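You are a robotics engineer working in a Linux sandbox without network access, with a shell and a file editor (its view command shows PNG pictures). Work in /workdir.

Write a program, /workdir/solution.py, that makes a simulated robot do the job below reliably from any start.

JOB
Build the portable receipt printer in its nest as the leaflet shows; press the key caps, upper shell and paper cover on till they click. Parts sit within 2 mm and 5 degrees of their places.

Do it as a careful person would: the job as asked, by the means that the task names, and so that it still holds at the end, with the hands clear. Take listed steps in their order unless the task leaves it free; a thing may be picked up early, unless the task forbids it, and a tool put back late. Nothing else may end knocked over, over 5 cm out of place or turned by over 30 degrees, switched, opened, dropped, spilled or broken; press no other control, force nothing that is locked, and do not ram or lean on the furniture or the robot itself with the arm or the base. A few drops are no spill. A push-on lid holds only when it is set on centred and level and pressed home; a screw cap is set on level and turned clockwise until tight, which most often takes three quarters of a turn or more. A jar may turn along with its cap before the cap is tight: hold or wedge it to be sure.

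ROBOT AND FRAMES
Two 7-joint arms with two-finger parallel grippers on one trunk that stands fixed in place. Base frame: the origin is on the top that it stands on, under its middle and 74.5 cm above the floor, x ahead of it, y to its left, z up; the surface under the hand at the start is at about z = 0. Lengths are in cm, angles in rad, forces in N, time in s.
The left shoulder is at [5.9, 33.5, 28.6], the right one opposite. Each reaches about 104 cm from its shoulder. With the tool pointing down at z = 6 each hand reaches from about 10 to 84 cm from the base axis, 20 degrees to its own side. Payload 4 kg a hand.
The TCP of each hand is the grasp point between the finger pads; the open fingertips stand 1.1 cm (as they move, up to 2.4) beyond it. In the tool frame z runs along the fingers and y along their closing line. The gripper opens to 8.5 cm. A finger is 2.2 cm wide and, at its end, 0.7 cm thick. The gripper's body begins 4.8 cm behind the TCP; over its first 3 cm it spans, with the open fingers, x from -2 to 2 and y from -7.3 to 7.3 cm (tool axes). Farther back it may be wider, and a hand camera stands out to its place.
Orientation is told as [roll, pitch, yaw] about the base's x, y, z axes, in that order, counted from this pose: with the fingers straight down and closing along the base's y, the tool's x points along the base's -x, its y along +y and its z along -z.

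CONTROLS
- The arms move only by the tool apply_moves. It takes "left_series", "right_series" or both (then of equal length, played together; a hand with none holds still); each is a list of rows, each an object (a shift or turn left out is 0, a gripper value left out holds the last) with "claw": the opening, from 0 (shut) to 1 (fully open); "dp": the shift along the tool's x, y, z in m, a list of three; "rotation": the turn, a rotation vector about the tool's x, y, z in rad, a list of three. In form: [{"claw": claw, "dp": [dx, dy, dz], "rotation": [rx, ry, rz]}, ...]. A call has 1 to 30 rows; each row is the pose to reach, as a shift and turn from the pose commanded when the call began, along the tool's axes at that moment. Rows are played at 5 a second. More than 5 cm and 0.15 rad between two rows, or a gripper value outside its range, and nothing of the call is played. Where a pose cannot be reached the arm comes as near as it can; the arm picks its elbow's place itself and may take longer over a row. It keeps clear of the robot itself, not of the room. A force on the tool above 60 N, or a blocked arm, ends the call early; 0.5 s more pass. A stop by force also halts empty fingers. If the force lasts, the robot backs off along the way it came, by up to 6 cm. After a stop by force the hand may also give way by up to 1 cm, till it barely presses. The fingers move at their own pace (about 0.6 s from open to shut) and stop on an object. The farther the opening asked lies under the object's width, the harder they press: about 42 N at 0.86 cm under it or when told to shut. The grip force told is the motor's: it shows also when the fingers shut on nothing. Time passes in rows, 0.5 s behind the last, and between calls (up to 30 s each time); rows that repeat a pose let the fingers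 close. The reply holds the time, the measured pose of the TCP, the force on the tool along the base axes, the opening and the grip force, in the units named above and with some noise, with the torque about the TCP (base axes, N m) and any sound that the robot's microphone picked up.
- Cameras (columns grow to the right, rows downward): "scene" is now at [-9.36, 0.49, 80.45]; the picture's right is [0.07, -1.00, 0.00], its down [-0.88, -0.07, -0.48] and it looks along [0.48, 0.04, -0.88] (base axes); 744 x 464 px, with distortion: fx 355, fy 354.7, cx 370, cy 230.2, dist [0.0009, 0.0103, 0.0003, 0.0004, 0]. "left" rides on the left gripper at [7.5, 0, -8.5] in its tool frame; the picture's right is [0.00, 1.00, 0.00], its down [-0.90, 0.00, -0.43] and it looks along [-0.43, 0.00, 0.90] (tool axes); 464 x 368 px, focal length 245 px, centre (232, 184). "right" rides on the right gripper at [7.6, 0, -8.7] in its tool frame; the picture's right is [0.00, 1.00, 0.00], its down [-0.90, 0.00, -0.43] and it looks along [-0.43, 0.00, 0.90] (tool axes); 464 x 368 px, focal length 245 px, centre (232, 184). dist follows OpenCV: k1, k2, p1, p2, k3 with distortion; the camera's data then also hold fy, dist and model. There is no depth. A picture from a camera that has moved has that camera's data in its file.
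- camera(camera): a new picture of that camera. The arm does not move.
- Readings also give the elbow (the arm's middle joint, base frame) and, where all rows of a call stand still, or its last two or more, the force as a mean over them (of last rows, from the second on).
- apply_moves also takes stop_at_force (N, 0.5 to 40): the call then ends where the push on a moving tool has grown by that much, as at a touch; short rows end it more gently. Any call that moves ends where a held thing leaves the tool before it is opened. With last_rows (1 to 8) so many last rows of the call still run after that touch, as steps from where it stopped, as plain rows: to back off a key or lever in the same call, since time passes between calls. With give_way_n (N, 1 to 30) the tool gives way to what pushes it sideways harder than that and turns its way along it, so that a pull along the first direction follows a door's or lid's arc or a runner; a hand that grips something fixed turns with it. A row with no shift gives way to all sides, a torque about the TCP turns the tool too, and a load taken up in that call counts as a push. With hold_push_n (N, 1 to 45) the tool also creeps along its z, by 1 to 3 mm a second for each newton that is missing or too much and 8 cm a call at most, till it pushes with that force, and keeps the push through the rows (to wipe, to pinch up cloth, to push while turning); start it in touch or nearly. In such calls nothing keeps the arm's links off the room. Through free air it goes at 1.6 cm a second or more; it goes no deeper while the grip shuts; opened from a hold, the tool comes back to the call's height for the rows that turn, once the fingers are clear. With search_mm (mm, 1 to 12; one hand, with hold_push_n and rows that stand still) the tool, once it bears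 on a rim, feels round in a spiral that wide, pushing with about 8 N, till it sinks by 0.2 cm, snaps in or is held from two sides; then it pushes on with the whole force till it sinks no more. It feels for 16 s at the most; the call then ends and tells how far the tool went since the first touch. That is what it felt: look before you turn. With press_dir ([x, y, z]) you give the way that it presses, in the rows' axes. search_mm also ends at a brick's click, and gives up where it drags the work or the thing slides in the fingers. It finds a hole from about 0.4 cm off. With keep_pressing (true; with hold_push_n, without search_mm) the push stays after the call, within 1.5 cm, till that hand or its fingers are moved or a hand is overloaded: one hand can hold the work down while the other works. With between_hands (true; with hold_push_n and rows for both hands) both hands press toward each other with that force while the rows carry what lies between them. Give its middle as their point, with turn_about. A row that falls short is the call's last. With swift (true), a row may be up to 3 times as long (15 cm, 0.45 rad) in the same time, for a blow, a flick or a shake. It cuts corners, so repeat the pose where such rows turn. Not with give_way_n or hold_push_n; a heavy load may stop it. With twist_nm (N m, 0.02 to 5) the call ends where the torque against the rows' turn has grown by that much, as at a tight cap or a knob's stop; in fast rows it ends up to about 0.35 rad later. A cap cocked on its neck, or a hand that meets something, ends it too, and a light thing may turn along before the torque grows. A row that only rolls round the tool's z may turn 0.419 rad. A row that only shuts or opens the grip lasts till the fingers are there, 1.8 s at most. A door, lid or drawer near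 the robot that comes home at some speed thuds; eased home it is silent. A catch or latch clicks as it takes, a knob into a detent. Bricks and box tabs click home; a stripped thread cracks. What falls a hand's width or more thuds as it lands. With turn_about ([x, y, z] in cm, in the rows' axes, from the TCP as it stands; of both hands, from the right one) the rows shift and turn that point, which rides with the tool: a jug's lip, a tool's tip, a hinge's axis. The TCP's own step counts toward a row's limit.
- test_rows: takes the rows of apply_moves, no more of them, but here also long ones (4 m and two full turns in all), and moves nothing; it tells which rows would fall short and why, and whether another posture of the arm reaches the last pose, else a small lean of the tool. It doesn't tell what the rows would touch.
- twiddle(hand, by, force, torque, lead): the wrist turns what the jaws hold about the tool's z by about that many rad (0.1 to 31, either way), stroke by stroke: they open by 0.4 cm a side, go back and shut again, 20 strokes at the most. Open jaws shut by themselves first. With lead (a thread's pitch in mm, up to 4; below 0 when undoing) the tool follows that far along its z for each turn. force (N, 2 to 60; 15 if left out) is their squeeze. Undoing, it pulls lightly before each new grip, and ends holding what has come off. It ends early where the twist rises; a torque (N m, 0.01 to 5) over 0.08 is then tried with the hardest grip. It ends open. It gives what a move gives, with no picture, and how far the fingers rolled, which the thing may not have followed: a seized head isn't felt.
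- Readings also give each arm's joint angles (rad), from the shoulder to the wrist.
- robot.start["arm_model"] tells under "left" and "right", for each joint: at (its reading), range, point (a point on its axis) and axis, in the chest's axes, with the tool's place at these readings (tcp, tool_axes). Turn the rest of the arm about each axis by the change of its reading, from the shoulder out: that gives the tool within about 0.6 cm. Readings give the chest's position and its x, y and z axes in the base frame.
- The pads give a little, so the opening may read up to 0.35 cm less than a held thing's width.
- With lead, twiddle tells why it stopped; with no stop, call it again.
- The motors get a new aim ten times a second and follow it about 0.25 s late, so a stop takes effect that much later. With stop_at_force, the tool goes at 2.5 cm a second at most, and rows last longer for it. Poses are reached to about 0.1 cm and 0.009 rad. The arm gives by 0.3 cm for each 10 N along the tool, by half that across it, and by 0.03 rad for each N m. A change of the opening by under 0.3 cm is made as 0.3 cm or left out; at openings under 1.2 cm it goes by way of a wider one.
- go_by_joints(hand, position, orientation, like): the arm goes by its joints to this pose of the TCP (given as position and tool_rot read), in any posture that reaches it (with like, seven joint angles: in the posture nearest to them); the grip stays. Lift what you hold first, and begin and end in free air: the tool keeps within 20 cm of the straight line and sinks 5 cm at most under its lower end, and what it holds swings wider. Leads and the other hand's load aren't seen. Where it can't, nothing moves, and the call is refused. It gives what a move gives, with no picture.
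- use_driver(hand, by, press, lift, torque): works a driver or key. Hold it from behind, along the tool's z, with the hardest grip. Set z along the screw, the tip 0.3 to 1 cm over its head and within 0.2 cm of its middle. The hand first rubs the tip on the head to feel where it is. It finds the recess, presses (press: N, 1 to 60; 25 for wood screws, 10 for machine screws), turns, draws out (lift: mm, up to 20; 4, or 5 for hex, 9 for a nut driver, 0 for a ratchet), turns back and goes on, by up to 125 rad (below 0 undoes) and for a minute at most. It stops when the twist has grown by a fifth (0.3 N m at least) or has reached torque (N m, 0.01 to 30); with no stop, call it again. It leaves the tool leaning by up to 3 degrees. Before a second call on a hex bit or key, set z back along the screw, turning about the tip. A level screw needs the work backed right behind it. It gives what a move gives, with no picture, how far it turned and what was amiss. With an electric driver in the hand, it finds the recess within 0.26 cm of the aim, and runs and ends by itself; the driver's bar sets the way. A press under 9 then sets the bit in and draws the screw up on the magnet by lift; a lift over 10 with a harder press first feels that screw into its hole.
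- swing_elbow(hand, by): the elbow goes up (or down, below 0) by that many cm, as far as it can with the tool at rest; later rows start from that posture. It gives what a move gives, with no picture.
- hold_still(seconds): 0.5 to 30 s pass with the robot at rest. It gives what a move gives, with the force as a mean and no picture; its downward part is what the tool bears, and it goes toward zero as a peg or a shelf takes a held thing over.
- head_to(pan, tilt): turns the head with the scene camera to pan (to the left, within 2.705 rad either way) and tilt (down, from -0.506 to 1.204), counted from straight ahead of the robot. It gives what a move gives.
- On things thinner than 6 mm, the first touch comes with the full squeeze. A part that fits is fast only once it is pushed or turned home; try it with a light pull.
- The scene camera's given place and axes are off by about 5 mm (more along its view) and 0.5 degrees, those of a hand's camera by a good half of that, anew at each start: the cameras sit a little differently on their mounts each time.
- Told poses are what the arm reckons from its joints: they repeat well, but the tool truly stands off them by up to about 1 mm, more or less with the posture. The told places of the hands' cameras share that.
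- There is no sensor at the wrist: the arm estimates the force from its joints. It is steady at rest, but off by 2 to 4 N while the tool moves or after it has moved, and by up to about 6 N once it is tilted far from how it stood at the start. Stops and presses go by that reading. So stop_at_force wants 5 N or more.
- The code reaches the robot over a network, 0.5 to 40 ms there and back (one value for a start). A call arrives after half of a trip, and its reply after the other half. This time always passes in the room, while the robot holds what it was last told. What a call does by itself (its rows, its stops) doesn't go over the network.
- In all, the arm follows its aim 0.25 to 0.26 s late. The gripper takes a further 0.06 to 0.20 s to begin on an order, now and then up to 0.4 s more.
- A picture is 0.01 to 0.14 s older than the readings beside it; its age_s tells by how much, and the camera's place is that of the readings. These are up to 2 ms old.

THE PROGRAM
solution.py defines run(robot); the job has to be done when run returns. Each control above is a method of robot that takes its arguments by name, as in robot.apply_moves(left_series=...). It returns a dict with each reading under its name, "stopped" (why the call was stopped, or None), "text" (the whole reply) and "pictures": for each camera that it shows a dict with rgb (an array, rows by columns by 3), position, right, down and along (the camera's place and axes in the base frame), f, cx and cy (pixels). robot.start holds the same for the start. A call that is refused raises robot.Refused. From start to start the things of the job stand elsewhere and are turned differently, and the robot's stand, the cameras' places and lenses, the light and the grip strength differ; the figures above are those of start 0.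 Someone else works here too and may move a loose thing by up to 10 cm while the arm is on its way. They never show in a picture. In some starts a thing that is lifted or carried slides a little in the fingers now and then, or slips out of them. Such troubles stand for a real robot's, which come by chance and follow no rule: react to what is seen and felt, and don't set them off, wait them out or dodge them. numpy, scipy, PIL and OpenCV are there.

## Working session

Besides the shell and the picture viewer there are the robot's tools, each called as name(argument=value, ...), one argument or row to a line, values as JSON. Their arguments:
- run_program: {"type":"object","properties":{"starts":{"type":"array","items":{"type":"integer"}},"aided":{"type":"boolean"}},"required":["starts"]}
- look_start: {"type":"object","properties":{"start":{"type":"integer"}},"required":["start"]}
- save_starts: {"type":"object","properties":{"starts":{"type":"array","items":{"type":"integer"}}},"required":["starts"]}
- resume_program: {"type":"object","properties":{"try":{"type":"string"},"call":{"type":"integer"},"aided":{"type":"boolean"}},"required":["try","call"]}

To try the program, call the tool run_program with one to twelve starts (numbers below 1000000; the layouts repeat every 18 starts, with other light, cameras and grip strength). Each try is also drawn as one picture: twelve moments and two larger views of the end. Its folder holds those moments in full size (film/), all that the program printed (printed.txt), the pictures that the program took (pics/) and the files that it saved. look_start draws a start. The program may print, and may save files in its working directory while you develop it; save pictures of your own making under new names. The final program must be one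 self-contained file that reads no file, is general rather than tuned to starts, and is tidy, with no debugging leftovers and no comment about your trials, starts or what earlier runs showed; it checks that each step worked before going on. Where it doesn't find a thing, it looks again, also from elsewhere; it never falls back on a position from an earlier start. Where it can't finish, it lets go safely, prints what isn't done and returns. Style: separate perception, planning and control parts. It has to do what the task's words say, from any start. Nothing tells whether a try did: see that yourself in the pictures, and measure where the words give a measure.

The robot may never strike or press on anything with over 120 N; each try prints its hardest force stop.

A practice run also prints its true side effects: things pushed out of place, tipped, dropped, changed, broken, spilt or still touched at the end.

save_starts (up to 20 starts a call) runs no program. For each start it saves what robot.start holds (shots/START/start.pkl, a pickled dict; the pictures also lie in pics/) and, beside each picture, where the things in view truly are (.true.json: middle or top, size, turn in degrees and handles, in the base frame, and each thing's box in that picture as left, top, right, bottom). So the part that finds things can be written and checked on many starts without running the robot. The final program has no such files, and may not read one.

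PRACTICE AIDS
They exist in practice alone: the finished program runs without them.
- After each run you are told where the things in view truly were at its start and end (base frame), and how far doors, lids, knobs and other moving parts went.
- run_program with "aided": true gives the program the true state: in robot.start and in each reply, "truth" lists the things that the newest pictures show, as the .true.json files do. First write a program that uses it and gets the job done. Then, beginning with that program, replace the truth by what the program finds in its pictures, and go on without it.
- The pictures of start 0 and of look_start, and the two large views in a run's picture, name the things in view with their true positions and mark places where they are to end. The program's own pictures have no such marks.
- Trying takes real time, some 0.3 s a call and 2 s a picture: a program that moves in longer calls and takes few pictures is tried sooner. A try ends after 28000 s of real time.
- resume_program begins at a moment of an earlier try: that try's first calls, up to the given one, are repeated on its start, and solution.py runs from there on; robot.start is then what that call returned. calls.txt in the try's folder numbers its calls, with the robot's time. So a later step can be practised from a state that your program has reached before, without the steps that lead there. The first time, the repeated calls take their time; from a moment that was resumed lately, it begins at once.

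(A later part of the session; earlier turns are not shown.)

```bash
cd /workdir && cat src/c_see.py | tail -n +331
```

```text
    colours = colours[np.isfinite(distance)]
    kinds, counts = np.unique(colours.round(1), axis=0, return_counts=True)
    return [colours.mean(0), *kinds[counts > 0.15 * len(colours)]]


def likely_places(view, shape, middle, reach, taken, count):
    """Points of the bench, within reach of the middle, around which the picture has the thing's colours."""
    scale, span = max(0.22, shape.radius / 10), reach + 2 * shape.radius
    flat = pixel_grid(middle - span, middle + span, scale)
    points = np.dstack([flat, np.full(flat.shape[:2], shape.rests[0] + shape.middle[2])])
    pixels = view.project(points)
    seen = sample(tone(view.balanced), pixels)
    alike = np.max([looks_like(seen, colour, shape) for colour in main_colours(shape)], axis=0)
    gain = (np.maximum(alike - likeness(seen), 0) * view.shows(pixels) * (1 - 0.7 * sample(taken, pixels))).astype(np.float32)
    blur = 0.42 * shape.radius / scale
    blobs = cv2.GaussianBlur(gain, (0, 0), blur) - cv2.GaussianBlur(gain, (0, 0), 2.2 * blur)
    # A blob curves both ways; the ridge that a long edge makes does not.
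    uu, vv, uv = (cv2.Sobel(blobs, -1, *orders, ksize=5) for orders in ((2, 0), (0, 2), (1, 1)))
    blobs *= np.clip(6 * (uu * vv - uv ** 2) / ((uu + vv) ** 2 + 1e-9), 0, 1) * (np.linalg.norm(flat - middle[:2], axis=-1) < reach)
    peaks = (blobs == cv2.dilate(blobs, np.ones((9, 9), np.uint8))) & (blobs > 0.015)
    return points[peaks][np.argsort(-blobs[peaks])][:count]


def search(view, shape, middle, reach, others=(), count=3):
    """Looks for a thing within reach of a point; gives (score, pose) pairs, the best first."""
    taken, finds = view.outlines(others), []
    for point in likely_places(view, shape, middle, reach, taken, count):
        doubt = 0.5 * sample(taken, view.project(point[None]))[0]
        found = matches(view, shape, shape.lying(*point[:2], 0), 0.3 * shape.radius + 0.6, PI, 3 if shape.fold == 1 else 2)
        finds += [(score * (1 - doubt), pose) for score, pose in found]
        if shape.radius > 3 and max(finds, key=first)[0] > 0.45:
            break
    return sorted(finds, key=first, reverse=True)


# ---- fine fit: move the model till its edges lie on those in the picture

class Edges:
    """How strongly the pictures show each visible edge piece of some things, at offsets from where it should be."""

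    def __init__(self, views, bodies, others, span):
        self.offsets = np.arange(-span, span + 0.01, 0.25)
        self.points, self.response, self.slopes = map(np.concatenate, zip(*(self.measure(view, bodies, others) for view in views)))
        self.count = len(self.points)

    def measure(self, view, bodies, others):
        """The pieces' middles, their strength at each offset, and the pixels across them for each cm that they move."""
        pieces = [visible_edges(view, *body, [*bodies[:k], *bodies[k + 1:], *others]) for k, body in enumerate(bodies)]
        points, normals, colours = map(np.concatenate, zip(*pieces))
        keep = view.shows(view.project(points)[:, :, None] + normals[:, :, None] * np.array([-2.5, 2.5])[:, None]).all((1, 2))
        points, normals, middles = points[keep], normals[keep], points[keep, 2]
        across_edge = np.arange(self.offsets[0] - 1, self.offsets[-1] + 1.01, 0.25)
        profiles = sample(view.balanced, view.project(points)[:, :, None] + normals[:, :, None] * across_edge[:, None],
                          cv2.INTER_CUBIC).mean(1)
        response = np.einsum("nkc,nc->nk", profiles[:, 8:] - profiles[:, :-8], unit(colours[keep, 1] - colours[keep, 0]))
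        slopes = [((view.project(middles + 1e-3 * axis) - view.project(middles)) * normals[:, 2]).sum(1) for axis in np.eye(3)]
        return middles, response, np.stack(slopes, 1) / 1e-3

    def jacobian(self, frame):
        """Pixels across each edge for a twist of the thing along the axes of `frame`."""
        return np.c_[self.slopes @ frame[:3, :3], np.cross(self.points - frame[:3, 3], self.slopes) @ frame[:3, :3]]

    def support(self, moves):
        """The mean edge strength for each row of offsets."""
        index = np.clip(np.round((moves - self.offsets[0]) * 4).astype(int), 0, len(self.offsets) - 1)
        strength = self.response / np.maximum(self.response.max(1, keepdims=True), 0.12)
        return np.maximum(strength, -0.2)[np.arange(self.count), index].mean(-1)

    def peaks(self):
        """The offset of the edge nearest to each piece, and whether there is one."""
        r = self.response
        tops = (r[:, 1:-1] >= r[:, :-2]) & (r[:, 1:-1] > r[:, 2:])
        merit = tops * r[:, 1:-1] * np.exp(-0.5 * (self.offsets[1:-1] / (0.6 * self.offsets[-1])) ** 2)
        n, k = np.arange(self.count), merit.argmax(1) + 1
        bend = np.minimum(r[n, k - 1] - 2 * r[n, k] + r[n, k + 1], -1e-6)
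        return self.offsets[k] + 0.125 * np.clip((r[n, k - 1] - r[n, k + 1]) / bend, -1, 1), merit.max(1) > 0.04


def robust_step(jacobian, offsets, so_far, sigma):
    """The change that moves the edges by their offsets, ignoring strays, with a prior on the whole change."""
    step = np.zeros(len(sigma))
    for scale in (2.0, 1.2, 0.8, 0.6, 0.5, 0.5):
        weight = 1 / (1 + ((offsets - jacobian @ step) / scale) ** 2) ** 2 / 0.4 ** 2
        step = np.linalg.solve(jacobian.T @ (jacobian * weight[:, None]) + np.diag(sigma ** -2.0),
                               jacobian.T @ (weight * offsets) - so_far / sigma ** 2)
    return step


Fit = namedtuple("Fit", "pose quality count")
ON_BENCH = np.array([0.4, 0.4, 0.02, 0.002, 0.002, 0.05])


def fit(view, shape, guess, others=(), sigma=ON_BENCH, frame=None, riders=(), more_views=()):
    """Fits the edges of a thing and of the riders that move with it.

    `sigma` tells how far it may be off along the axes of `frame`, or else along level axes at its middle.
    """
    frame = pose_at(*placed(guess, shape.middle)) if frame is None else frame
    sigma = sigma * [1, 1, 1, 1, 1, max(1, 3 / shape.radius) if shape.fold else 1e-3]

    def moved(twist):
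        return [(body, twisted(frame, twist) @ inverse(frame) @ pose) for body, pose in [(shape, guess), *riders]]

    edges = Edges([view, *more_views], moved(np.zeros(6)), others, 12)
    if edges.count < 4:
        return Fit(guess, 0.0, edges.count)
    jacobian = edges.jacobian(frame)
    _, sizes, directions = np.linalg.svd(jacobian * sigma / np.sqrt(edges.count), full_matrices=False)
    grids = [np.linspace(-1.6, 1.6, 2 * int(min(10, 3.2 * size)) + 1) * (3.2 * size >= 1) for size in sizes[:3]]
    trials = np.array(list(product(*grids))) @ directions[:3]
    twist = sigma * trials[np.argmax(edges.support(trials * sigma @ jacobian.T) - 0.01 * (trials ** 2).sum(1))]
    for span in (3, 2, 2, 2):
        edges = Edges([view, *more_views], moved(twist), others, span)
        if edges.count < 4:
            return Fit(guess, 0.0, edges.count)
        offsets, found = edges.peaks()
        jacobian = edges.jacobian(twisted(frame, twist))
        step = robust_step(jacobian[found], offsets[found], twist, sigma)
        twist = twist + step
    agree = found & (np.abs(offsets - jacobian @ step) < 0.8)
    return Fit(moved(twist)[0][1], agree.sum() / (edges.count + 4), edges.count)


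def offset(shape, a, b):
    """How far a thing's middle moves, and how far it turns, between two poses."""
    return np.linalg.norm(placed(a, shape.middle) - placed(b, shape.middle)), np.linalg.norm(twist_between(a, b)[3:])


def best_fit(view, shape, finds, others=(), sigma=ON_BENCH):
    """Fits the likeliest of the rough finds, at each height that the thing may lie at, and keeps the best."""
    fits = [Fit(np.eye(4), 0.0, 0)]
    for score, pose in [find for find in finds if find[0] > 0.6 * finds[0][0]][:4]:
        top = placed(pose, [0, 0, shape.top])
        for rest in shape.rests if pose[2, 3] in shape.rests else [pose[2, 3]]:
            found = fit(view, shape, shifted(pose, (view.eye - top) / (view.eye - top)[2] * (rest - pose[2, 3])), others, sigma)
            score = Likeness(view, shape, found.pose).colour_scores(found.pose)[0]
            fits.append(found._replace(quality=found.quality * min(1.0, 0.6 + score) * (score > 0.05)))
    return max(fits, key=lambda found: found.quality)


ASKEW = np.array([0.12, 0.12, 0.12, 0.03, 0.03, 0.03])


def any_pose(views, shape, point, reach, top, others):
    """Fits a thing near a point that may lie on any side, aslant, and on other things that are up to `top` high."""
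    compares = [Likeness(view, shape, pose_at(*point[:2], top / 2)) for view in views]
    step, dice = max(0.25, shape.radius / 9), np.random.default_rng(0)

    def edge_scores(pose, shifts, slack):
        return np.mean([c.edge_scores(pose, shifts, c.view.slopes(int(slack / c.pixel + 0.5))) for c in compares], axis=0)

    def colour_scores(pose, shifts=np.zeros((1, 3))):
        return np.mean([c.colour_scores(pose, shifts) for c in compares], axis=0)

    offsets = np.arange(-reach, reach + step, step)
    shifts, rough = np.array(list(product(offsets, offsets, np.arange(0, top + step, 1.5 * step)))), []
    for lie, yaw in product(shape.lies, np.arange(0, 2 * PI, PI / 12)):
        if is_toppled(lie) or yaw < (2 * PI / shape.fold if shape.fold else 0.1):
            pose = pose_at(*point[:2], -shape.bottom(lie), yaw) @ shifted(lie, -placed(lie, shape.middle) * [1, 1, 0])
            scores = edge_scores(pose, shifts, 0.7 * step)
            best = np.argsort(-scores)[:40]
            scores = scores[best] * np.sqrt(0.1 + colour_scores(pose, shifts[best]))
            rough.append((scores.max(), shifted(pose, shifts[best[scores.argmax()]])))
    fits = []
    for _, pose in sorted(rough, key=first, reverse=True)[:8]:
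        for scale in (1.0, 0.5, 0.25):
            twists = dice.normal(size=(1500, 6)) * scale * np.array([*[step] * 3, *[0.05 + 0.4 / shape.radius] * 2, 0.12])
            twist = twists[np.argsort(-edge_scores(pose, twists, 0.5 * scale * step))[:15]].mean(0)
            frame = pose_at(*placed(pose, shape.middle))
            pose = twisted(frame, twist) @ inverse(frame) @ pose
        found = fit(views[0], shape, pose, others, ASKEW, pose @ pose_at(*shape.middle), more_views=views[1:])
        trust = min(1.0, 0.7 + colour_scores(found.pose)[0]) * (0.9 if is_toppled(found.pose) else 1.0)
        fits.append(found._replace(quality=found.quality * trust))
    return max(fits, key=lambda found: found.quality)


def calibrate(views, shape, guess, swing, others):
    """How a hand camera truly sits (a twist from its told pose) and where the thing lies, from several views of it."""
    sigma = np.array([0.4, 0.4, 0.4, 0.01, 0.01, 0.01, 2.0, 2.0, 1e-3, 1e-4, 1e-4, 0.2])
    told = [view.camera for view in views]
    loose = np.array([0.35, 0.35, 0.35, 0.008, 0.008, 0.03])
    guess = best_fit(views[0], shape, matches(views[0], shape, guess, 2.5, swing, 3), others, loose).pose
    guess = shape.lying(*guess[:2, 3], heading(guess), min(shape.rests, key=lambda rest: abs(rest - guess[2, 3])))
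    seen = [best_fit(view, shape, matches(view, shape, guess, 1.5, 0.2), others, loose).pose for view in views]
    state = np.zeros(12)
    for spell in range(4):
        rows, offsets, count = [], [], 0
        pose = twisted(guess, state[6:])
        for view, camera, own in zip(views, told, seen):
            view.camera = twisted(camera, state[:6])
            edges = Edges([view], [(shape, pose if spell else own)], others, 2.5)
            offset, found = edges.peaks()
            if not spell:
                offset = offset + edges.jacobian(pose) @ twist_between(pose, own)
            rows.append(np.c_[-edges.jacobian(view.camera), edges.jacobian(pose)][found])
            offsets.append(offset[found])
            count += edges.count
        rows, offsets = np.concatenate(rows), np.concatenate(offsets)
        if spell:
            step = robust_step(rows, offsets, state, sigma)
        else:
            step = np.linalg.solve(rows.T @ rows + np.diag(sigma ** -2.0), rows.T @ offsets)
        state = state + step
    return state[:6], Fit(twisted(guess, state[6:]), np.sum(np.abs(offsets - rows @ step) < 0.8) / (count + 2), count)


# ---- the whole bench, from the head camera

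SEARCH_ORDER = ("nest", "leaflet", "yellow bin", "black bin", "upper shell", "lower shell", "board", "battery", "roll",
                "printer module", "cradle", "cover", "red cap", "green cap", "display", "jack")


def facing(views, nest):
    """The nest's pose, turned round if the pictures show its yellow label at the other end."""
    strips = np.array([[[(x, y + dy, 0.82) for dy in (-0.3, 0, 0.3)] for x in (-1.2, 0, 1.2)] for y in (-8.19, 8.19, -5, 5)])
    votes = 0.0
    for view in views:
        pixels = view.project(placed(nest, strips))
        yellow = np.median(tone(sample(view.balanced, pixels))[..., 2].max(2), axis=1)
        votes += (np.clip(yellow[:2] - yellow[2:].max() - 1.2, -1, 2) * view.shows(pixels[:2]).all((1, 2))) @ [1, -1]
    return nest if votes >= 0 else nest @ pose_at(yaw=PI)


def leaflet_pose(view, nest):
    """The leaflet leans on the wall behind the nest. It is hardly brighter than the wall, so only its edges count."""
    shape = SHAPES["leaflet"]
    guess = nest @ shape.lying(0, 21.5, 0)
    shifts = np.array([nest[:3, :2] @ offset for offset in pixel_grid((-15, -4), (15.1, 4.1), 0.5).reshape(-1, 2)])
    scores = Likeness(view, shape, guess).edge_scores(guess, shifts, view.slopes(2))
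    return shifted(guess, shifts[np.argmax(scores - 0.003 * np.linalg.norm(shifts, axis=1))])


def sightings(view, name, things):
    """The places where the head camera's picture may show a thing, the likeliest first, as (score, pose) pairs."""
    shape = SHAPES[name]
    others = [(SHAPES[n], pose) for n, pose in things.items() if n not in (name, "board rest")]
    if name == "nest":
        rough = search(view, shape, np.zeros(3), 80, others, 4)
    elif name == "leaflet":
        return [(1.0, leaflet_pose(view, things["nest"]))]
    else:
        rough = search(view, shape, things["nest"][:3, 3], 70 if name in TALL else 52, others, 3 if shape.radius > 3 else 8)
    finds = []
    for score, pose in rough:
        if score > 0.12 and all(np.linalg.norm(pose[:3, 3] - other[:3, 3]) > shape.radius for _, other in finds):
            finds.append((score, pose))
    if finds and shape.radius > 5:
        pose = fit(view, shape, finds[0][1], others, 2 * ON_BENCH).pose
        finds[0] = finds[0][0], facing([view], pose) if name == "nest" else pose
    return finds
```

```bash
cd /workdir && cat src/d_plan.py
```

```text
# ======================================================================== planning

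UPPER_ARM, FOREARM, WRIST_TO_TCP = 42.1, 31.5, 31.0
CRUISE = 6.6            # the fingers and what they hold travel at least this high
LEANS = (-0.7, 0.8)     # how far the hand can lean at the bench, with its camera down and up
POLAR_SCALE = np.array([40.0, 1.0, 1.0, 12.0, 30.0, 30.0])      # how far the hand moves with each part of a polar pose

# How a part is taken: the tool's pose in the part's frame, the opening to come with, where the tool takes it
# and where it puts it. `goal` is the part's pose there; `final` tells whether that is its seat.
Plan = namedtuple("Plan", "cost side grip hold opening pick goal final")
# A part in the hand, with its pose in the tool frame.
Load = namedtuple("Load", "name pose grip")


def box_gap(boxes, pose, shape, place):
    """The least gap between boxes that stand at `pose` and a thing at `place`."""
    centres, halves = boxes
    relative = inverse(pose) @ place
    turn = relative[:3, :3] if shape.fold else np.eye(3)
    offsets = placed(relative, shape.centres)[None] - centres[:, None]
    own = np.abs(offsets) - halves[:, None] - (shape.halves @ np.abs(turn).T)[None]
    other = np.abs(offsets @ turn) - shape.halves[None] - (halves @ np.abs(turn))[:, None]
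    return np.maximum(own.max(-1), other.max(-1)).min()


def thing_gap(name, pose, other, place):
    return box_gap((SHAPES[name].centres, SHAPES[name].halves), pose, SHAPES[other], place)


def ground_gap(tool, opening):
    """How high the fingertips are above the bench, or the rest of the hand above a margin."""
    centres, halves = hand_boxes(opening)
    return (placed(tool, centres)[:, 2] - halves @ np.abs(tool[2, :3]) - 0.8 * (centres[:, 2] < -5)).min()


def attitude(hold):
    """How a part that is held this way can be set down: as nearly upright as the hand's camera and body allow."""
    lean = np.clip(np.arctan2(hold[2, 0], -hold[2, 2]), *LEANS)
    up = hold[:3, :3] @ [np.sin(lean), 0, -np.cos(lean)]
    return twisted(np.eye(4), np.r_[0, 0, 0, unit(np.cross(up, [0, 0, 1])) * np.arccos(np.clip(up[2], -1, 1))])


def sphere_gaps(spheres, shape, place):
    """For each set of spheres (rows of x, y, z, radius), the least gap to the box round a thing."""
    outside = np.abs(placed(inverse(place), spheres[..., :3]) - shape.middle) - shape.half
    return (np.linalg.norm(np.maximum(outside, 0), axis=-1) - spheres[..., 3]).min(-1)


def mutual_gaps(spheres, others):
    distances = cdist(spheres[..., :3].reshape(-1, 3), others[:, :3]) - others[:, 3]
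    return (distances.min(1).reshape(spheres.shape[:-1]) - spheres[..., 3]).min(-1)


def beads(a, b, radius, count):
    """Spheres along the line from a to b."""
    centres = np.moveaxis(np.linspace(np.asarray(a, float), np.asarray(b, float), count), 0, -2)
    return np.concatenate([centres, np.full(centres.shape[:-1] + (1,), radius)], -1)


TRUNK = np.concatenate([beads((-10, 0, 1), (0, 0, 2.5), 4.8, 3), beads((-9, 0, 8.5), (4.8, 0, 9.5), 3.0, 7),
                        beads((-1.5, 0, 12), (-15, 0, 62), 2.3, 20)])


def hand_spheres(opening, load=None):
    """Spheres round the hand, in the tool frame, and round its load."""
    w = opening / 2
    spheres = [(-1, 0, -11, 4.6), (0, 0, -17, 4.6), (0, 0, -24, 4.4), (7.4, 0, -10.5, 3.8)]
    for s in (-1, 1):
        spheres += [(0, s * (w + 0.5), 0.8, 1.6), (0, s * (w + 1.3), -2.4, 2.5), (0, s * (3.6 + 0.22 * w), -6.6, 3.1),
                    (6.3, s * 2.2, -15.4, 3.4)]
    if load:
        shape = SHAPES[load.name]
        radius = max(shape.half[2], 0.4 * shape.half[:2].max())
        for corner in CORNERS[::2]:
            spheres.append((*placed(load.pose, shape.middle + corner * np.maximum(shape.half - 0.7 * radius, 0)), radius))
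    return np.array(spheres, float)


OPEN_HAND = hand_spheres(FULL_OPENING)


class Limb:
    """An arm's geometry with its elbow up.

    A polar pose holds the wrist's bearing and distance from the arm's foot, the TCP's height, the tool's yaw
    from that bearing (its winding, which can't pass through 0 or a full turn), and its pitch and roll.
    """

    def __init__(self, start, side):
        points = np.array(start["arm_model"][side]["point"]) @ np.array(start["chest axes"]) + start["chest position"]
        self.shoulder = np.r_[points[0, :2], points[1, 2]]
        self.column = np.concatenate([beads(self.shoulder * [1, 1, 0], self.shoulder, 4.8, 9), [[*self.shoulder, 6.0]]])

    def polar(self, tool):
        x, y, _ = tool[:3, 3] - WRIST_TO_TCP * tool[:3, 2] - self.shoulder
        roll, pitch, yaw = Rotation.from_matrix((tool @ FINGERS_DOWN)[:3, :3]).as_euler("xyz")
        return np.array([np.arctan2(y, x), np.hypot(x, y), tool[2, 3], (yaw - np.arctan2(y, x)) % (2 * PI), pitch, roll])

    def tools(self, polar):
        bearing, distance, height, winding, pitch, roll = np.atleast_2d(polar).T
        tools = np.tile(np.eye(4), (len(bearing), 1, 1))
        tools[:, :3, :3] = Rotation.from_euler("xyz", np.c_[roll, pitch, bearing + winding]).as_matrix() @ FINGERS_DOWN[:3, :3]
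        wrist = self.shoulder[:2] + distance[:, None] * np.c_[np.cos(bearing), np.sin(bearing)]
        tools[:, :3, 3] = np.c_[wrist + WRIST_TO_TCP * tools[:, :2, 2], height]
        return tools

    def spans(self, tools):
        return tools[..., :3, 3] - WRIST_TO_TCP * tools[..., :3, 2] - self.shoulder

    def slack(self, tools):
        """How far the wrist is from the nearest and the farthest that it can be from the shoulder."""
        length = np.linalg.norm(self.spans(tools), axis=-1)
        return np.minimum(length - 24.6, 72.3 - length)

    def elbows(self, tools):
        span = self.spans(tools)
        length = np.linalg.norm(span, axis=-1, keepdims=True)
        along = np.minimum((UPPER_ARM ** 2 - FOREARM ** 2 + length ** 2) / (2 * length), UPPER_ARM)
        upward = unit([0, 0, 1] - unit(span) * unit(span)[..., 2:])
        return self.shoulder + unit(span) * along + upward * np.sqrt(UPPER_ARM ** 2 - along ** 2)

    def lean(self, tools):
        """How far the elbow is ahead of the shoulder. With the upper arm upright, the joints may wind up."""
        return ((self.elbows(tools) - self.shoulder)[..., :2] * unit(self.spans(tools)[..., :2])).sum(-1)

    def spheres(self, tools, hand, elbow=None):
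        """Spheres round the hand and the moving links, for each of the tool's poses."""
        span, elbow = self.spans(tools), self.elbows(tools) if elbow is None else elbow
        centres = np.einsum("...ij,kj->...ki", tools[..., :3, :3], hand[:, :3]) + tools[..., None, :3, 3]
        radii = np.broadcast_to(hand[:, 3:], centres.shape[:-1] + (1,))
        return np.concatenate([np.concatenate([centres, radii], -1), beads(self.shoulder + span, elbow, 5.0, 7),
                               beads(elbow, 0.85 * self.shoulder + 0.15 * np.asarray(elbow), 5.6, 7)], -2)

    def rows(self, corners):
        """Tool poses along the polar corners, each within a row's length of the one before."""
        dense = np.concatenate([np.linspace(a, b, 120) for a, b in zip(corners, corners[1:])])
        tools = self.tools(dense)
        shifts = np.linalg.norm(np.diff(tools[:, :3, 3], axis=0), axis=1)
        turns = Rotation.from_matrix(tools[:-1, :3, :3].transpose(0, 2, 1) @ tools[1:, :3, :3]).magnitude()
        way = np.r_[0, np.cumsum(np.maximum(shifts / 4.6, turns / 0.135) + 1e-9)]
        marks = np.linspace(0, way[-1], int(way[-1]) + 2)[1:]
        return self.tools(np.stack([np.interp(marks, way, column) for column in dense.T], 1))


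class Planner:
    """Chooses grips, places and ways that are clear of the things on the bench and of the robot."""

    def __init__(self, start, things):
        self.things = things
        self.limbs = {side: Limb(start, side) for side in SIDES}
        self.bench = BenchMap([limb.shoulder for limb in self.limbs.values()])
        self.dice = np.random.default_rng(0)
        self.failures = []      # poses of the tool at which something did not work

    # ---- clearance

    def room(self, skip=None):
        return self.bench.room([(SHAPES[name], pose) for name, pose in self.things.items() if name != skip])

    def toll(self, load):
        """A function of the tool's poses: the cost of having a load there. It is safest over the bare bench."""
        shape, room = SHAPES[load.name], self.room()

        def toll(tools):
            below = (tools @ load.pose @ [*shape.middle, 1]) * [1, 1, 0, 0]
            gaps = [room(below), sphere_gaps(below[:, None], SHAPES["nest"], self.things["nest"])]
            return [1, 3] @ np.maximum(1 - np.array(gaps) / (0.8 * shape.radius + 1), 0)
        return toll

    def top_near(self, point, reach, skip=None):
        """The height of the tallest of the low things within reach of a point."""
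        return max((placed(pose, SHAPES[name].corners)[:, 2].max() for name, pose in self.things.items()
                    if name not in (skip, *TALL) and sphere_gaps(np.array([[*point[:2], 1, reach]]), SHAPES[name], levelled(pose, 0)) < 0),
                   default=0.0)

    def room_gaps(self, spheres):
        gaps = np.full(spheres.shape[:-2], 50.0)
        for name in set(TALL) & set(self.things):
            gaps = np.minimum(gaps, sphere_gaps(spheres, SHAPES[name], self.things[name]))
        return np.minimum(gaps, self.wall_gaps(spheres))

    def wall_gaps(self, spheres):
        if "leaflet" not in self.things:
            return np.full(spheres.shape[:-2], 50.0)
        leaflet = self.things["leaflet"]
        return sphere_gaps(spheres, WALL, pose_at(*leaflet[:2, 3], yaw=heading(leaflet)))

    def body_gaps(self, side, spheres, other_arm=None):
        body = [TRUNK, self.limbs[other_side(side)].column] + ([] if other_arm is None else [other_arm])
        return np.minimum(mutual_gaps(spheres, np.concatenate(body)), mutual_gaps(spheres[..., :-14, :], self.limbs[side].column))

    def bench_gap(self, boxes, pose, skip, reach=16.0):
        """The least gap between boxes at `pose` and the things on the bench, but for the one to skip."""
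        gaps = [box_gap(boxes, pose, SHAPES[name], place) for name, place in self.things.items() if name != skip
                and np.linalg.norm((placed(place, SHAPES[name].middle) - pose[:3, 3])[:2]) < reach + SHAPES[name].radius]
        return min(gaps, default=10.0)

    def strain(self, side, tool, opening=FULL_OPENING):
        """What it costs an arm to work at this pose and above it; infinite where it can't."""
        limb = self.limbs[side]
        tools = np.array([tool, raised(tool, CRUISE)])
        slack = limb.slack(tools).min()
        bearing, _, _, winding, _, _ = limb.polar(tool)
        if slack < 0 or abs(bearing) > 2.9:
            return np.inf
        spheres = limb.spheres(tools, hand_spheres(opening))
        body, wall = self.body_gaps(side, spheres).min(), self.wall_gaps(spheres).min()
        if body < 0 or wall < 0.5:
            return np.inf
        failures = sum(np.abs((tool - failure) * [3, 3, 3, 1]).max() < 0.7 for failure in self.failures)
        return (shortfall(slack, 3, 1.5) + shortfall(body, 4, 3) + shortfall(wall, 10, 2) + 4 * failures
                + shortfall(PI - abs(winding - PI), 0.45, 4) + 0.008 * np.linalg.norm(limb.spans(tool)))

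    def widest(self, side, tool, opening):
        """The full opening, which leaves the camera the best view, if there is room for it at a pose; else the given one."""
        spheres = self.limbs[side].spheres(tool, OPEN_HAND)
        return FULL_OPENING if min(self.body_gaps(side, spheres), self.room_gaps(spheres)) > 2 else opening

    # ---- grips

    def holds(self, name, tilts, seating):
        """The part's grips, each with its cost and the tool's pose in the part's frame."""
        shape = SHAPES[name]
        for (rank, grip), flip, tilt in product(enumerate(shape.grips), (0, PI)[:1 + (shape.fold == 1)], tilts):
            corner = 1.1 * abs(np.sin(tilt))
            clear_below = not seating and grip.width > 2 * shape.half[int(grip.direction > 0)] - 0.4
            height = max(grip.tip, corner + 0.1 - shape.rests[0]) if clear_below else grip.tip + corner
            tip = pose_at(grip.x, grip.y, height, grip.direction - PI / 2 + flip, tilt)
            cost = 0.5 * rank + 5 * abs(tilt) + (grip.risk if seating else 0.0)
            if np.isfinite(cost):
                yield cost, grip, tip @ FINGERS_DOWN @ pose_at(z=-fingertip(grip.width))

    def righting_holds(self, name):
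        """Holds for a toppled part. The best lean one way, so that the part stands up when the hand leans the other."""
        shape, pose = SHAPES[name], self.things[name]
        middle = placed(pose, shape.middle)
        lines = pose[:3, :3].T if shape.fold else np.array([[0, 0, 1], unit(np.cross(pose[:3, 2], [0, 0, 1])), pose[:3, 2]])
        for (line, half), flip, lean, depth in product(zip(lines, shape.half), (0, PI), (0.0, *LEANS), (0.45, 0.0)):
            if abs(line[2]) < 0.6 and (depth or not lean):
                yaw = np.arctan2(line[1], line[0]) - PI / 2 + flip
                corner = pose_at(*middle[:2], max(middle[2] - depth, 0.12), yaw, lean) @ FINGERS_DOWN
                hold = inverse(pose) @ corner @ pose_at(1.1 * np.sign(lean), 0, -fingertip(2 * half))
                yield 5 * np.arccos(attitude(hold)[2, 2]) - 3 * depth, Grip(0, 0, 0, 0, 2 * half, NO_ROOM, 0), hold

    def stands(self, name, pose, side, grip, hold, spares, least=0.2, widest=FULL_OPENING):
        """Where the tool can hold a part that lies at `pose`: (cost, the part's pose, opening), the cheapest first."""
        found = []
        for turn in SHAPES[name].turns:
            tool = pose @ turn @ hold
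            strain = self.strain(side, tool, widest) if ground_gap(tool, grip.width) > 0.04 else np.inf
            if not np.isfinite(strain):
                continue
            shut_gap = self.bench_gap(hand_boxes(grip.width), tool, name) + 0.2
            for spare in spares if shut_gap > least else ():
                opening = min(grip.width + spare, FULL_OPENING)
                gap = min(shut_gap, self.bench_gap(hand_boxes(opening), tool, name))
                if gap > least:
                    found.append((strain + shortfall(gap, 0.9, 2.5) + 0.6 * (spares[0] - spare), pose @ turn, opening))
        return sorted(found, key=first)

    def seat_of(self, name):
        seat = SHAPES[name].seat
        return self.things[seat.host] @ seat.pose

    def seat_near(self, name):
        """The pose in its seat that a part is at, but for what pictures can't tell apart; None if it is elsewhere."""
        for turn in SHAPES[name].turns:
            shift, angle = offset(SHAPES[name], self.seat_of(name) @ turn, self.things[name])
            if shift < 0.3 and angle < 0.08:
                return self.seat_of(name) @ turn

    def seatings(self, name):
        """For each hold with which a hand can seat the part: the plans that lack only the pick. Upright holds if possible."""
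        found = []
        for tilts in ((0.0,), (0.2, -0.2, 0.35, -0.35)):
            for side, (cost, grip, hold) in product(SIDES, self.holds(name, tilts, True)):
                puts = self.stands(name, raised(self.seat_of(name), grip.release), side, grip, hold, (0.5,), -0.1)
                found += [[Plan(cost + put[0], side, grip, hold, None, None, put[1], True) for put in puts[:8]]] if puts else []
            if any(plans[0].cost < 5 for plans in found):
                break
        return found

    def picks(self, name, pose, side, grip, hold):
        """Where the tool can take a part. Inside the printer the fingers have little room."""
        widest = min(grip.width + 1.8, FULL_OPENING)
        found = self.stands(name, pose, side, grip, hold, (1.8, 1.0), 0.2, widest)
        if not found and np.linalg.norm(pose[:2, 3] - self.things["nest"][:2, 3]) < 9:
            return self.stands(name, pose, side, grip, hold, (0.6,), -0.2, widest)
        return found

    def swing(self, side, tool, other_tool):
        return abs(self.limbs[side].polar(tool)[3] - self.limbs[side].polar(other_tool)[3])

    def direct(self, name, pose, seatings):
        """Plans that take the part from `pose` straight to its seat."""
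        plans = []
        for puts in () if is_toppled(pose) else seatings:
            side, grip, hold = puts[0][1:4]
            for (cost, part, opening), put in product(self.picks(name, pose, side, grip, hold)[:12], puts):
                cost += put.cost + 0.15 * self.swing(side, part @ hold, put.goal @ hold)
                plans.append(put._replace(cost=cost, opening=opening, pick=part @ hold))
        return plans

    def free_spots(self, name):
        """Places on the bare bench with room for the part and the fingers, the nearest to the nest first."""
        nest, radius = self.things["nest"][:3, 3], SHAPES[name].radius
        points = np.c_[pixel_grid((-42, -42), (43, 43), 3).reshape(-1, 2) + nest[:2], np.zeros(29 ** 2)]
        spheres = np.c_[points, np.full(len(points), radius)][:, None]
        gaps = np.min([self.room(name)(points) - radius, self.room_gaps(spheres + [0, 0, 0, 6]),
                       mutual_gaps(spheres, np.concatenate([TRUNK, *(limb.column for limb in self.limbs.values())])) - 5], axis=0)
        nearest = np.min([np.linalg.norm(points - limb.shoulder * [1, 1, 0], axis=1) for limb in self.limbs.values()], axis=0)
        spots = []
        for k in np.argsort(shortfall(gaps, 5, 60) + np.linalg.norm(points - nest, axis=1) + 20 * (nearest < 27)):
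            if gaps[k] > 1.2 and all(np.linalg.norm(points[k] - spot) > 6 for spot in spots):
                spots.append(points[k])
        return spots[:10]

    def stops(self, name, seatings):
        """Poses for a part on the bench, each with its cost. Given seatings, it must be able to go on to its seat."""
        shape = SHAPES[name]
        for rank, spot in enumerate(self.free_spots(name)):
            for yaw in np.arange(0, 2 * PI / shape.fold, PI / 4) if shape.fold else [0.0]:
                pose = shape.lying(*spot[:2], yaw, 0.0)
                onward = min((plan.cost for plan in self.direct(name, pose, seatings)), default=np.inf) if seatings else 0.0
                if np.isfinite(onward):
                    yield onward + 0.2 * rank, pose

    def via_bench(self, name, picks, seatings=()):
        """Completes plans that end with the part in the hand: it is set down at a handy place. The cheapest first."""
        plans = []
        for onward, stop in self.stops(name, seatings) if picks else ():
            for plan in picks:
                pose = stop @ attitude(plan.hold)
                pose = raised(pose, max(-SHAPES[name].bottom(pose), 0.1 - ground_gap(pose @ plan.hold, plan.grip.width)))
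                for put_cost, goal, _ in self.stands(name, pose, plan.side, plan.grip, plan.hold, (1.0,))[:2]:
                    swing = self.swing(plan.side, plan.pick, goal @ plan.hold)
                    plans.append(plan._replace(cost=plan.cost + put_cost + onward + 0.15 * swing, goal=goal))
            if len(plans) > 24 * len(picks):
                break
        return sorted(plans, key=first)

    def staged(self, name, seatings):
        """Plans that take the part by any grip, if need be with the tool tilted, and set it down at a handier place."""
        pose = self.things[name]
        holds = self.righting_holds(name) if is_toppled(pose) else self.holds(name, (0.0, 0.25, -0.25, 0.5, -0.5, *LEANS), False)
        picks = [Plan(cost + stand[0], side, grip, hold, stand[2], stand[1] @ hold, None, False)
                 for side, (cost, grip, hold) in product(SIDES, holds) for stand in self.picks(name, pose, side, grip, hold)[:4]]
        return self.via_bench(name, sorted(picks, key=first)[:8], seatings)

    def neighbours(self, name, loose):
        """The loose parts with their gaps to this one or to its seat, the closest first."""
        gaps = [(min(thing_gap(name, pose, other, self.things[other]) for pose in (self.things[name], self.seat_of(name))), other)
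                for other in loose if other != name]
        return sorted(gaps)

    # ---- viewpoints

    def viewpoints(self, side, point, height, winding):
        """Tool poses from which the hand's camera sees a point of the bench, with their costs; best near `winding`."""
        found = []
        for yaw, offset in product(np.arange(12) * PI / 6, (0.0, -6.0, 4.0, -10.0)):
            tool = pose_at(*point[:2], height, yaw) @ FINGERS_DOWN @ pose_at(x=offset)
            limb = self.limbs[side]
            room = self.room_gaps(limb.spheres(tool, OPEN_HAND))
            cost = (self.strain(side, tool) + shortfall(room, 6, 6) + shortfall(limb.lean(tool), 9, 4)
                    + 0.25 * abs(offset) + abs(limb.polar(tool)[3] - winding))
            if np.isfinite(cost) and room > 1.5:
                found.append((cost, tool))
        return sorted(found, key=first)

    def porches(self, side, load, now, over):
        """Tool poses beside the nest from which a load goes the last bit to its seat, which lies under `over`."""
        toll, limb, found = self.toll(load), self.limbs[side], []
        for angle, distance in product(np.arange(8) * PI / 4, (6, 8, 10, 12)):
            tool = shifted(over, pose_at(yaw=heading(over) + angle)[:3, 0] * distance)
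            room = self.room_gaps(limb.spheres(tool, hand_spheres(load.grip.width, load)))
            cost = (self.strain(side, raised(tool, -3)) + shortfall(room, 6, 6) + 2 * toll(tool[None])[0]
                    + 0.3 * distance + 0.08 * np.linalg.norm((tool - now)[:2, 3]))
            if np.isfinite(cost) and room > 1.5:
                found.append((cost, tool))
        return [tool for _, tool in sorted(found, key=first)[:9:3]] + [over]

    def sweep(self, point):
        """Points all over the work area; first those that are near the given one or have not been seen bare."""
        points = np.c_[pixel_grid((-45, -45), (46, 46), 15).reshape(-1, 2), np.zeros(49)]
        points = placed(self.things["nest"], points[np.linalg.norm(points, axis=1) < 51])
        points = points[self.room_gaps(np.c_[points, np.ones(len(points))][:, None]) > 2]
        return points[np.argsort(np.linalg.norm(points - point, axis=1) + 5 * self.room()(points))]

    # ---- ways

    def detours(self, limb, ends, floor, load, count=400):
        """Polar poses to go by between two ends, those that make the cheapest way first."""
        between = ends[0] + self.dice.random((count, 1)) * (ends[1] - ends[0])
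        anywhere = between.copy()
        anywhere[:, :4] = self.dice.uniform([ends[:, 0].min() - 0.4, 22, floor, 0.6],
                                            [ends[:, 0].max() + 0.4, 62, floor + 25, 2 * PI - 0.6], (count, 4))
        points = np.choose(self.dice.choice(4, (count, 6), p=[0.2, 0.2, 0.2, 0.4]), [*ends, between, anywhere])
        points[0] = ends.mean(0)
        costs = polar_distance(points, ends[:, None])
        if load:
            legs = np.linspace(ends[:, None], points, 12)
            costs *= 1 + self.toll(load)(limb.tools(legs.reshape(-1, 6))).reshape(12, 2, count).mean(0)
            costs += points[:, 2] - floor
        return points[np.argsort(costs.sum(0))]

    def ways(self, side, start, goal, opening, load, floor, other_arm):
        """Clear ways between two polar poses, as tool poses, with the TCP above `floor` between them; roomy ones first."""
        limb, hand, ends = self.limbs[side], hand_spheres(opening, load), np.array([start, goal])
        ends[:, 2] = np.maximum(ends[:, 2], floor)

        def margins(tools):
            spheres = limb.spheres(tools, hand)
            return np.array([limb.slack(tools), limb.lean(tools), self.body_gaps(side, spheres, other_arm),
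                             self.room_gaps(spheres)])

        anchors = limb.tools([start, goal, *ends])
        tightest = margins(anchors)[:, None] - 0.3

        def clear(polar, wanted):
            """Near its ends, a way may be as tight as they are."""
            tools = limb.tools(polar)
            allowed = (tightest + 0.08 * cdist(tools[:, :2, 3], anchors[:, :2, 3])).min(-1)
            return (margins(tools) >= np.minimum(allowed, np.c_[wanted])).all(0)

        def joins(a, b, wanted):
            return clear(np.linspace(a, b, int(polar_distance(a, b) / 2.5) + 2), wanted).all()

        for wanted in ([0, 7, 3.0, 2.5], [0, 1, 1.5, 1.8]):
            trees, points = [[[end]] for end in ends], self.detours(limb, ends, floor, load)
            for point in points[clear(points, wanted)][:120]:
                routes = []
                for tree in trees:
                    nearest = sorted(tree[1:], key=lambda route: polar_distance(route[-1], point))[:2]
                    for route in islice((route for route in [tree[0], *nearest] if joins(route[-1], point, wanted)), 1):
                        tree.append([*route, point])
                        routes.append(route)
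                if len(routes) == 2:
                    yield limb.rows([start, *routes[0], point, *routes[1][::-1], goal])

    def parking(self, side, now, busy):
        """Polar poses for an idle arm that are clear of the room and of the `busy` spheres, the handiest first."""
        limb, bearings, stances = self.limbs[side], np.linspace(-2.7, 2.7, 19), ((32, 13), (25, 10.5), (40, 24))
        polar = np.array([(bearing, distance, height, np.clip(now[3], 1.0, 2 * PI - 1.0), 0, 0)
                          for bearing, (distance, height) in product(bearings, stances)])
        spheres = limb.spheres(limb.tools(polar), OPEN_HAND)
        gaps = np.minimum(self.room_gaps(spheres) - 2, self.body_gaps(side, spheres))
        sectors = np.cumsum(self.wall_gaps(spheres).reshape(len(bearings), -1).max(1) < -2)     # the wall parts them
        in_sector = np.repeat(sectors == sectors[np.abs(bearings - now[0]).argmin()], len(stances))
        costs = (shortfall(mutual_gaps(spheres, busy), 16, 20) + shortfall(gaps, 8, 8) + 0.7 * np.abs(polar[:, 0] - now[0])
                 + 3 * (polar[:, 0] * np.sign(limb.shoulder[1]) < -0.7))
        return [polar[k] for k in np.argsort(costs) if gaps[k] > 2 and in_sector[k]]


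def polar_distance(a, b):
    return np.linalg.norm((a - b) * POLAR_SCALE, axis=-1)


def other_side(side):
    return SIDES[1 - SIDES.index(side)]


def shortfall(value, wanted, weight):
    """A cost that grows from 0 to `weight` as the value falls from what is wanted to 0."""
    return weight * np.maximum(1 - value / wanted, 0) ** 2
```

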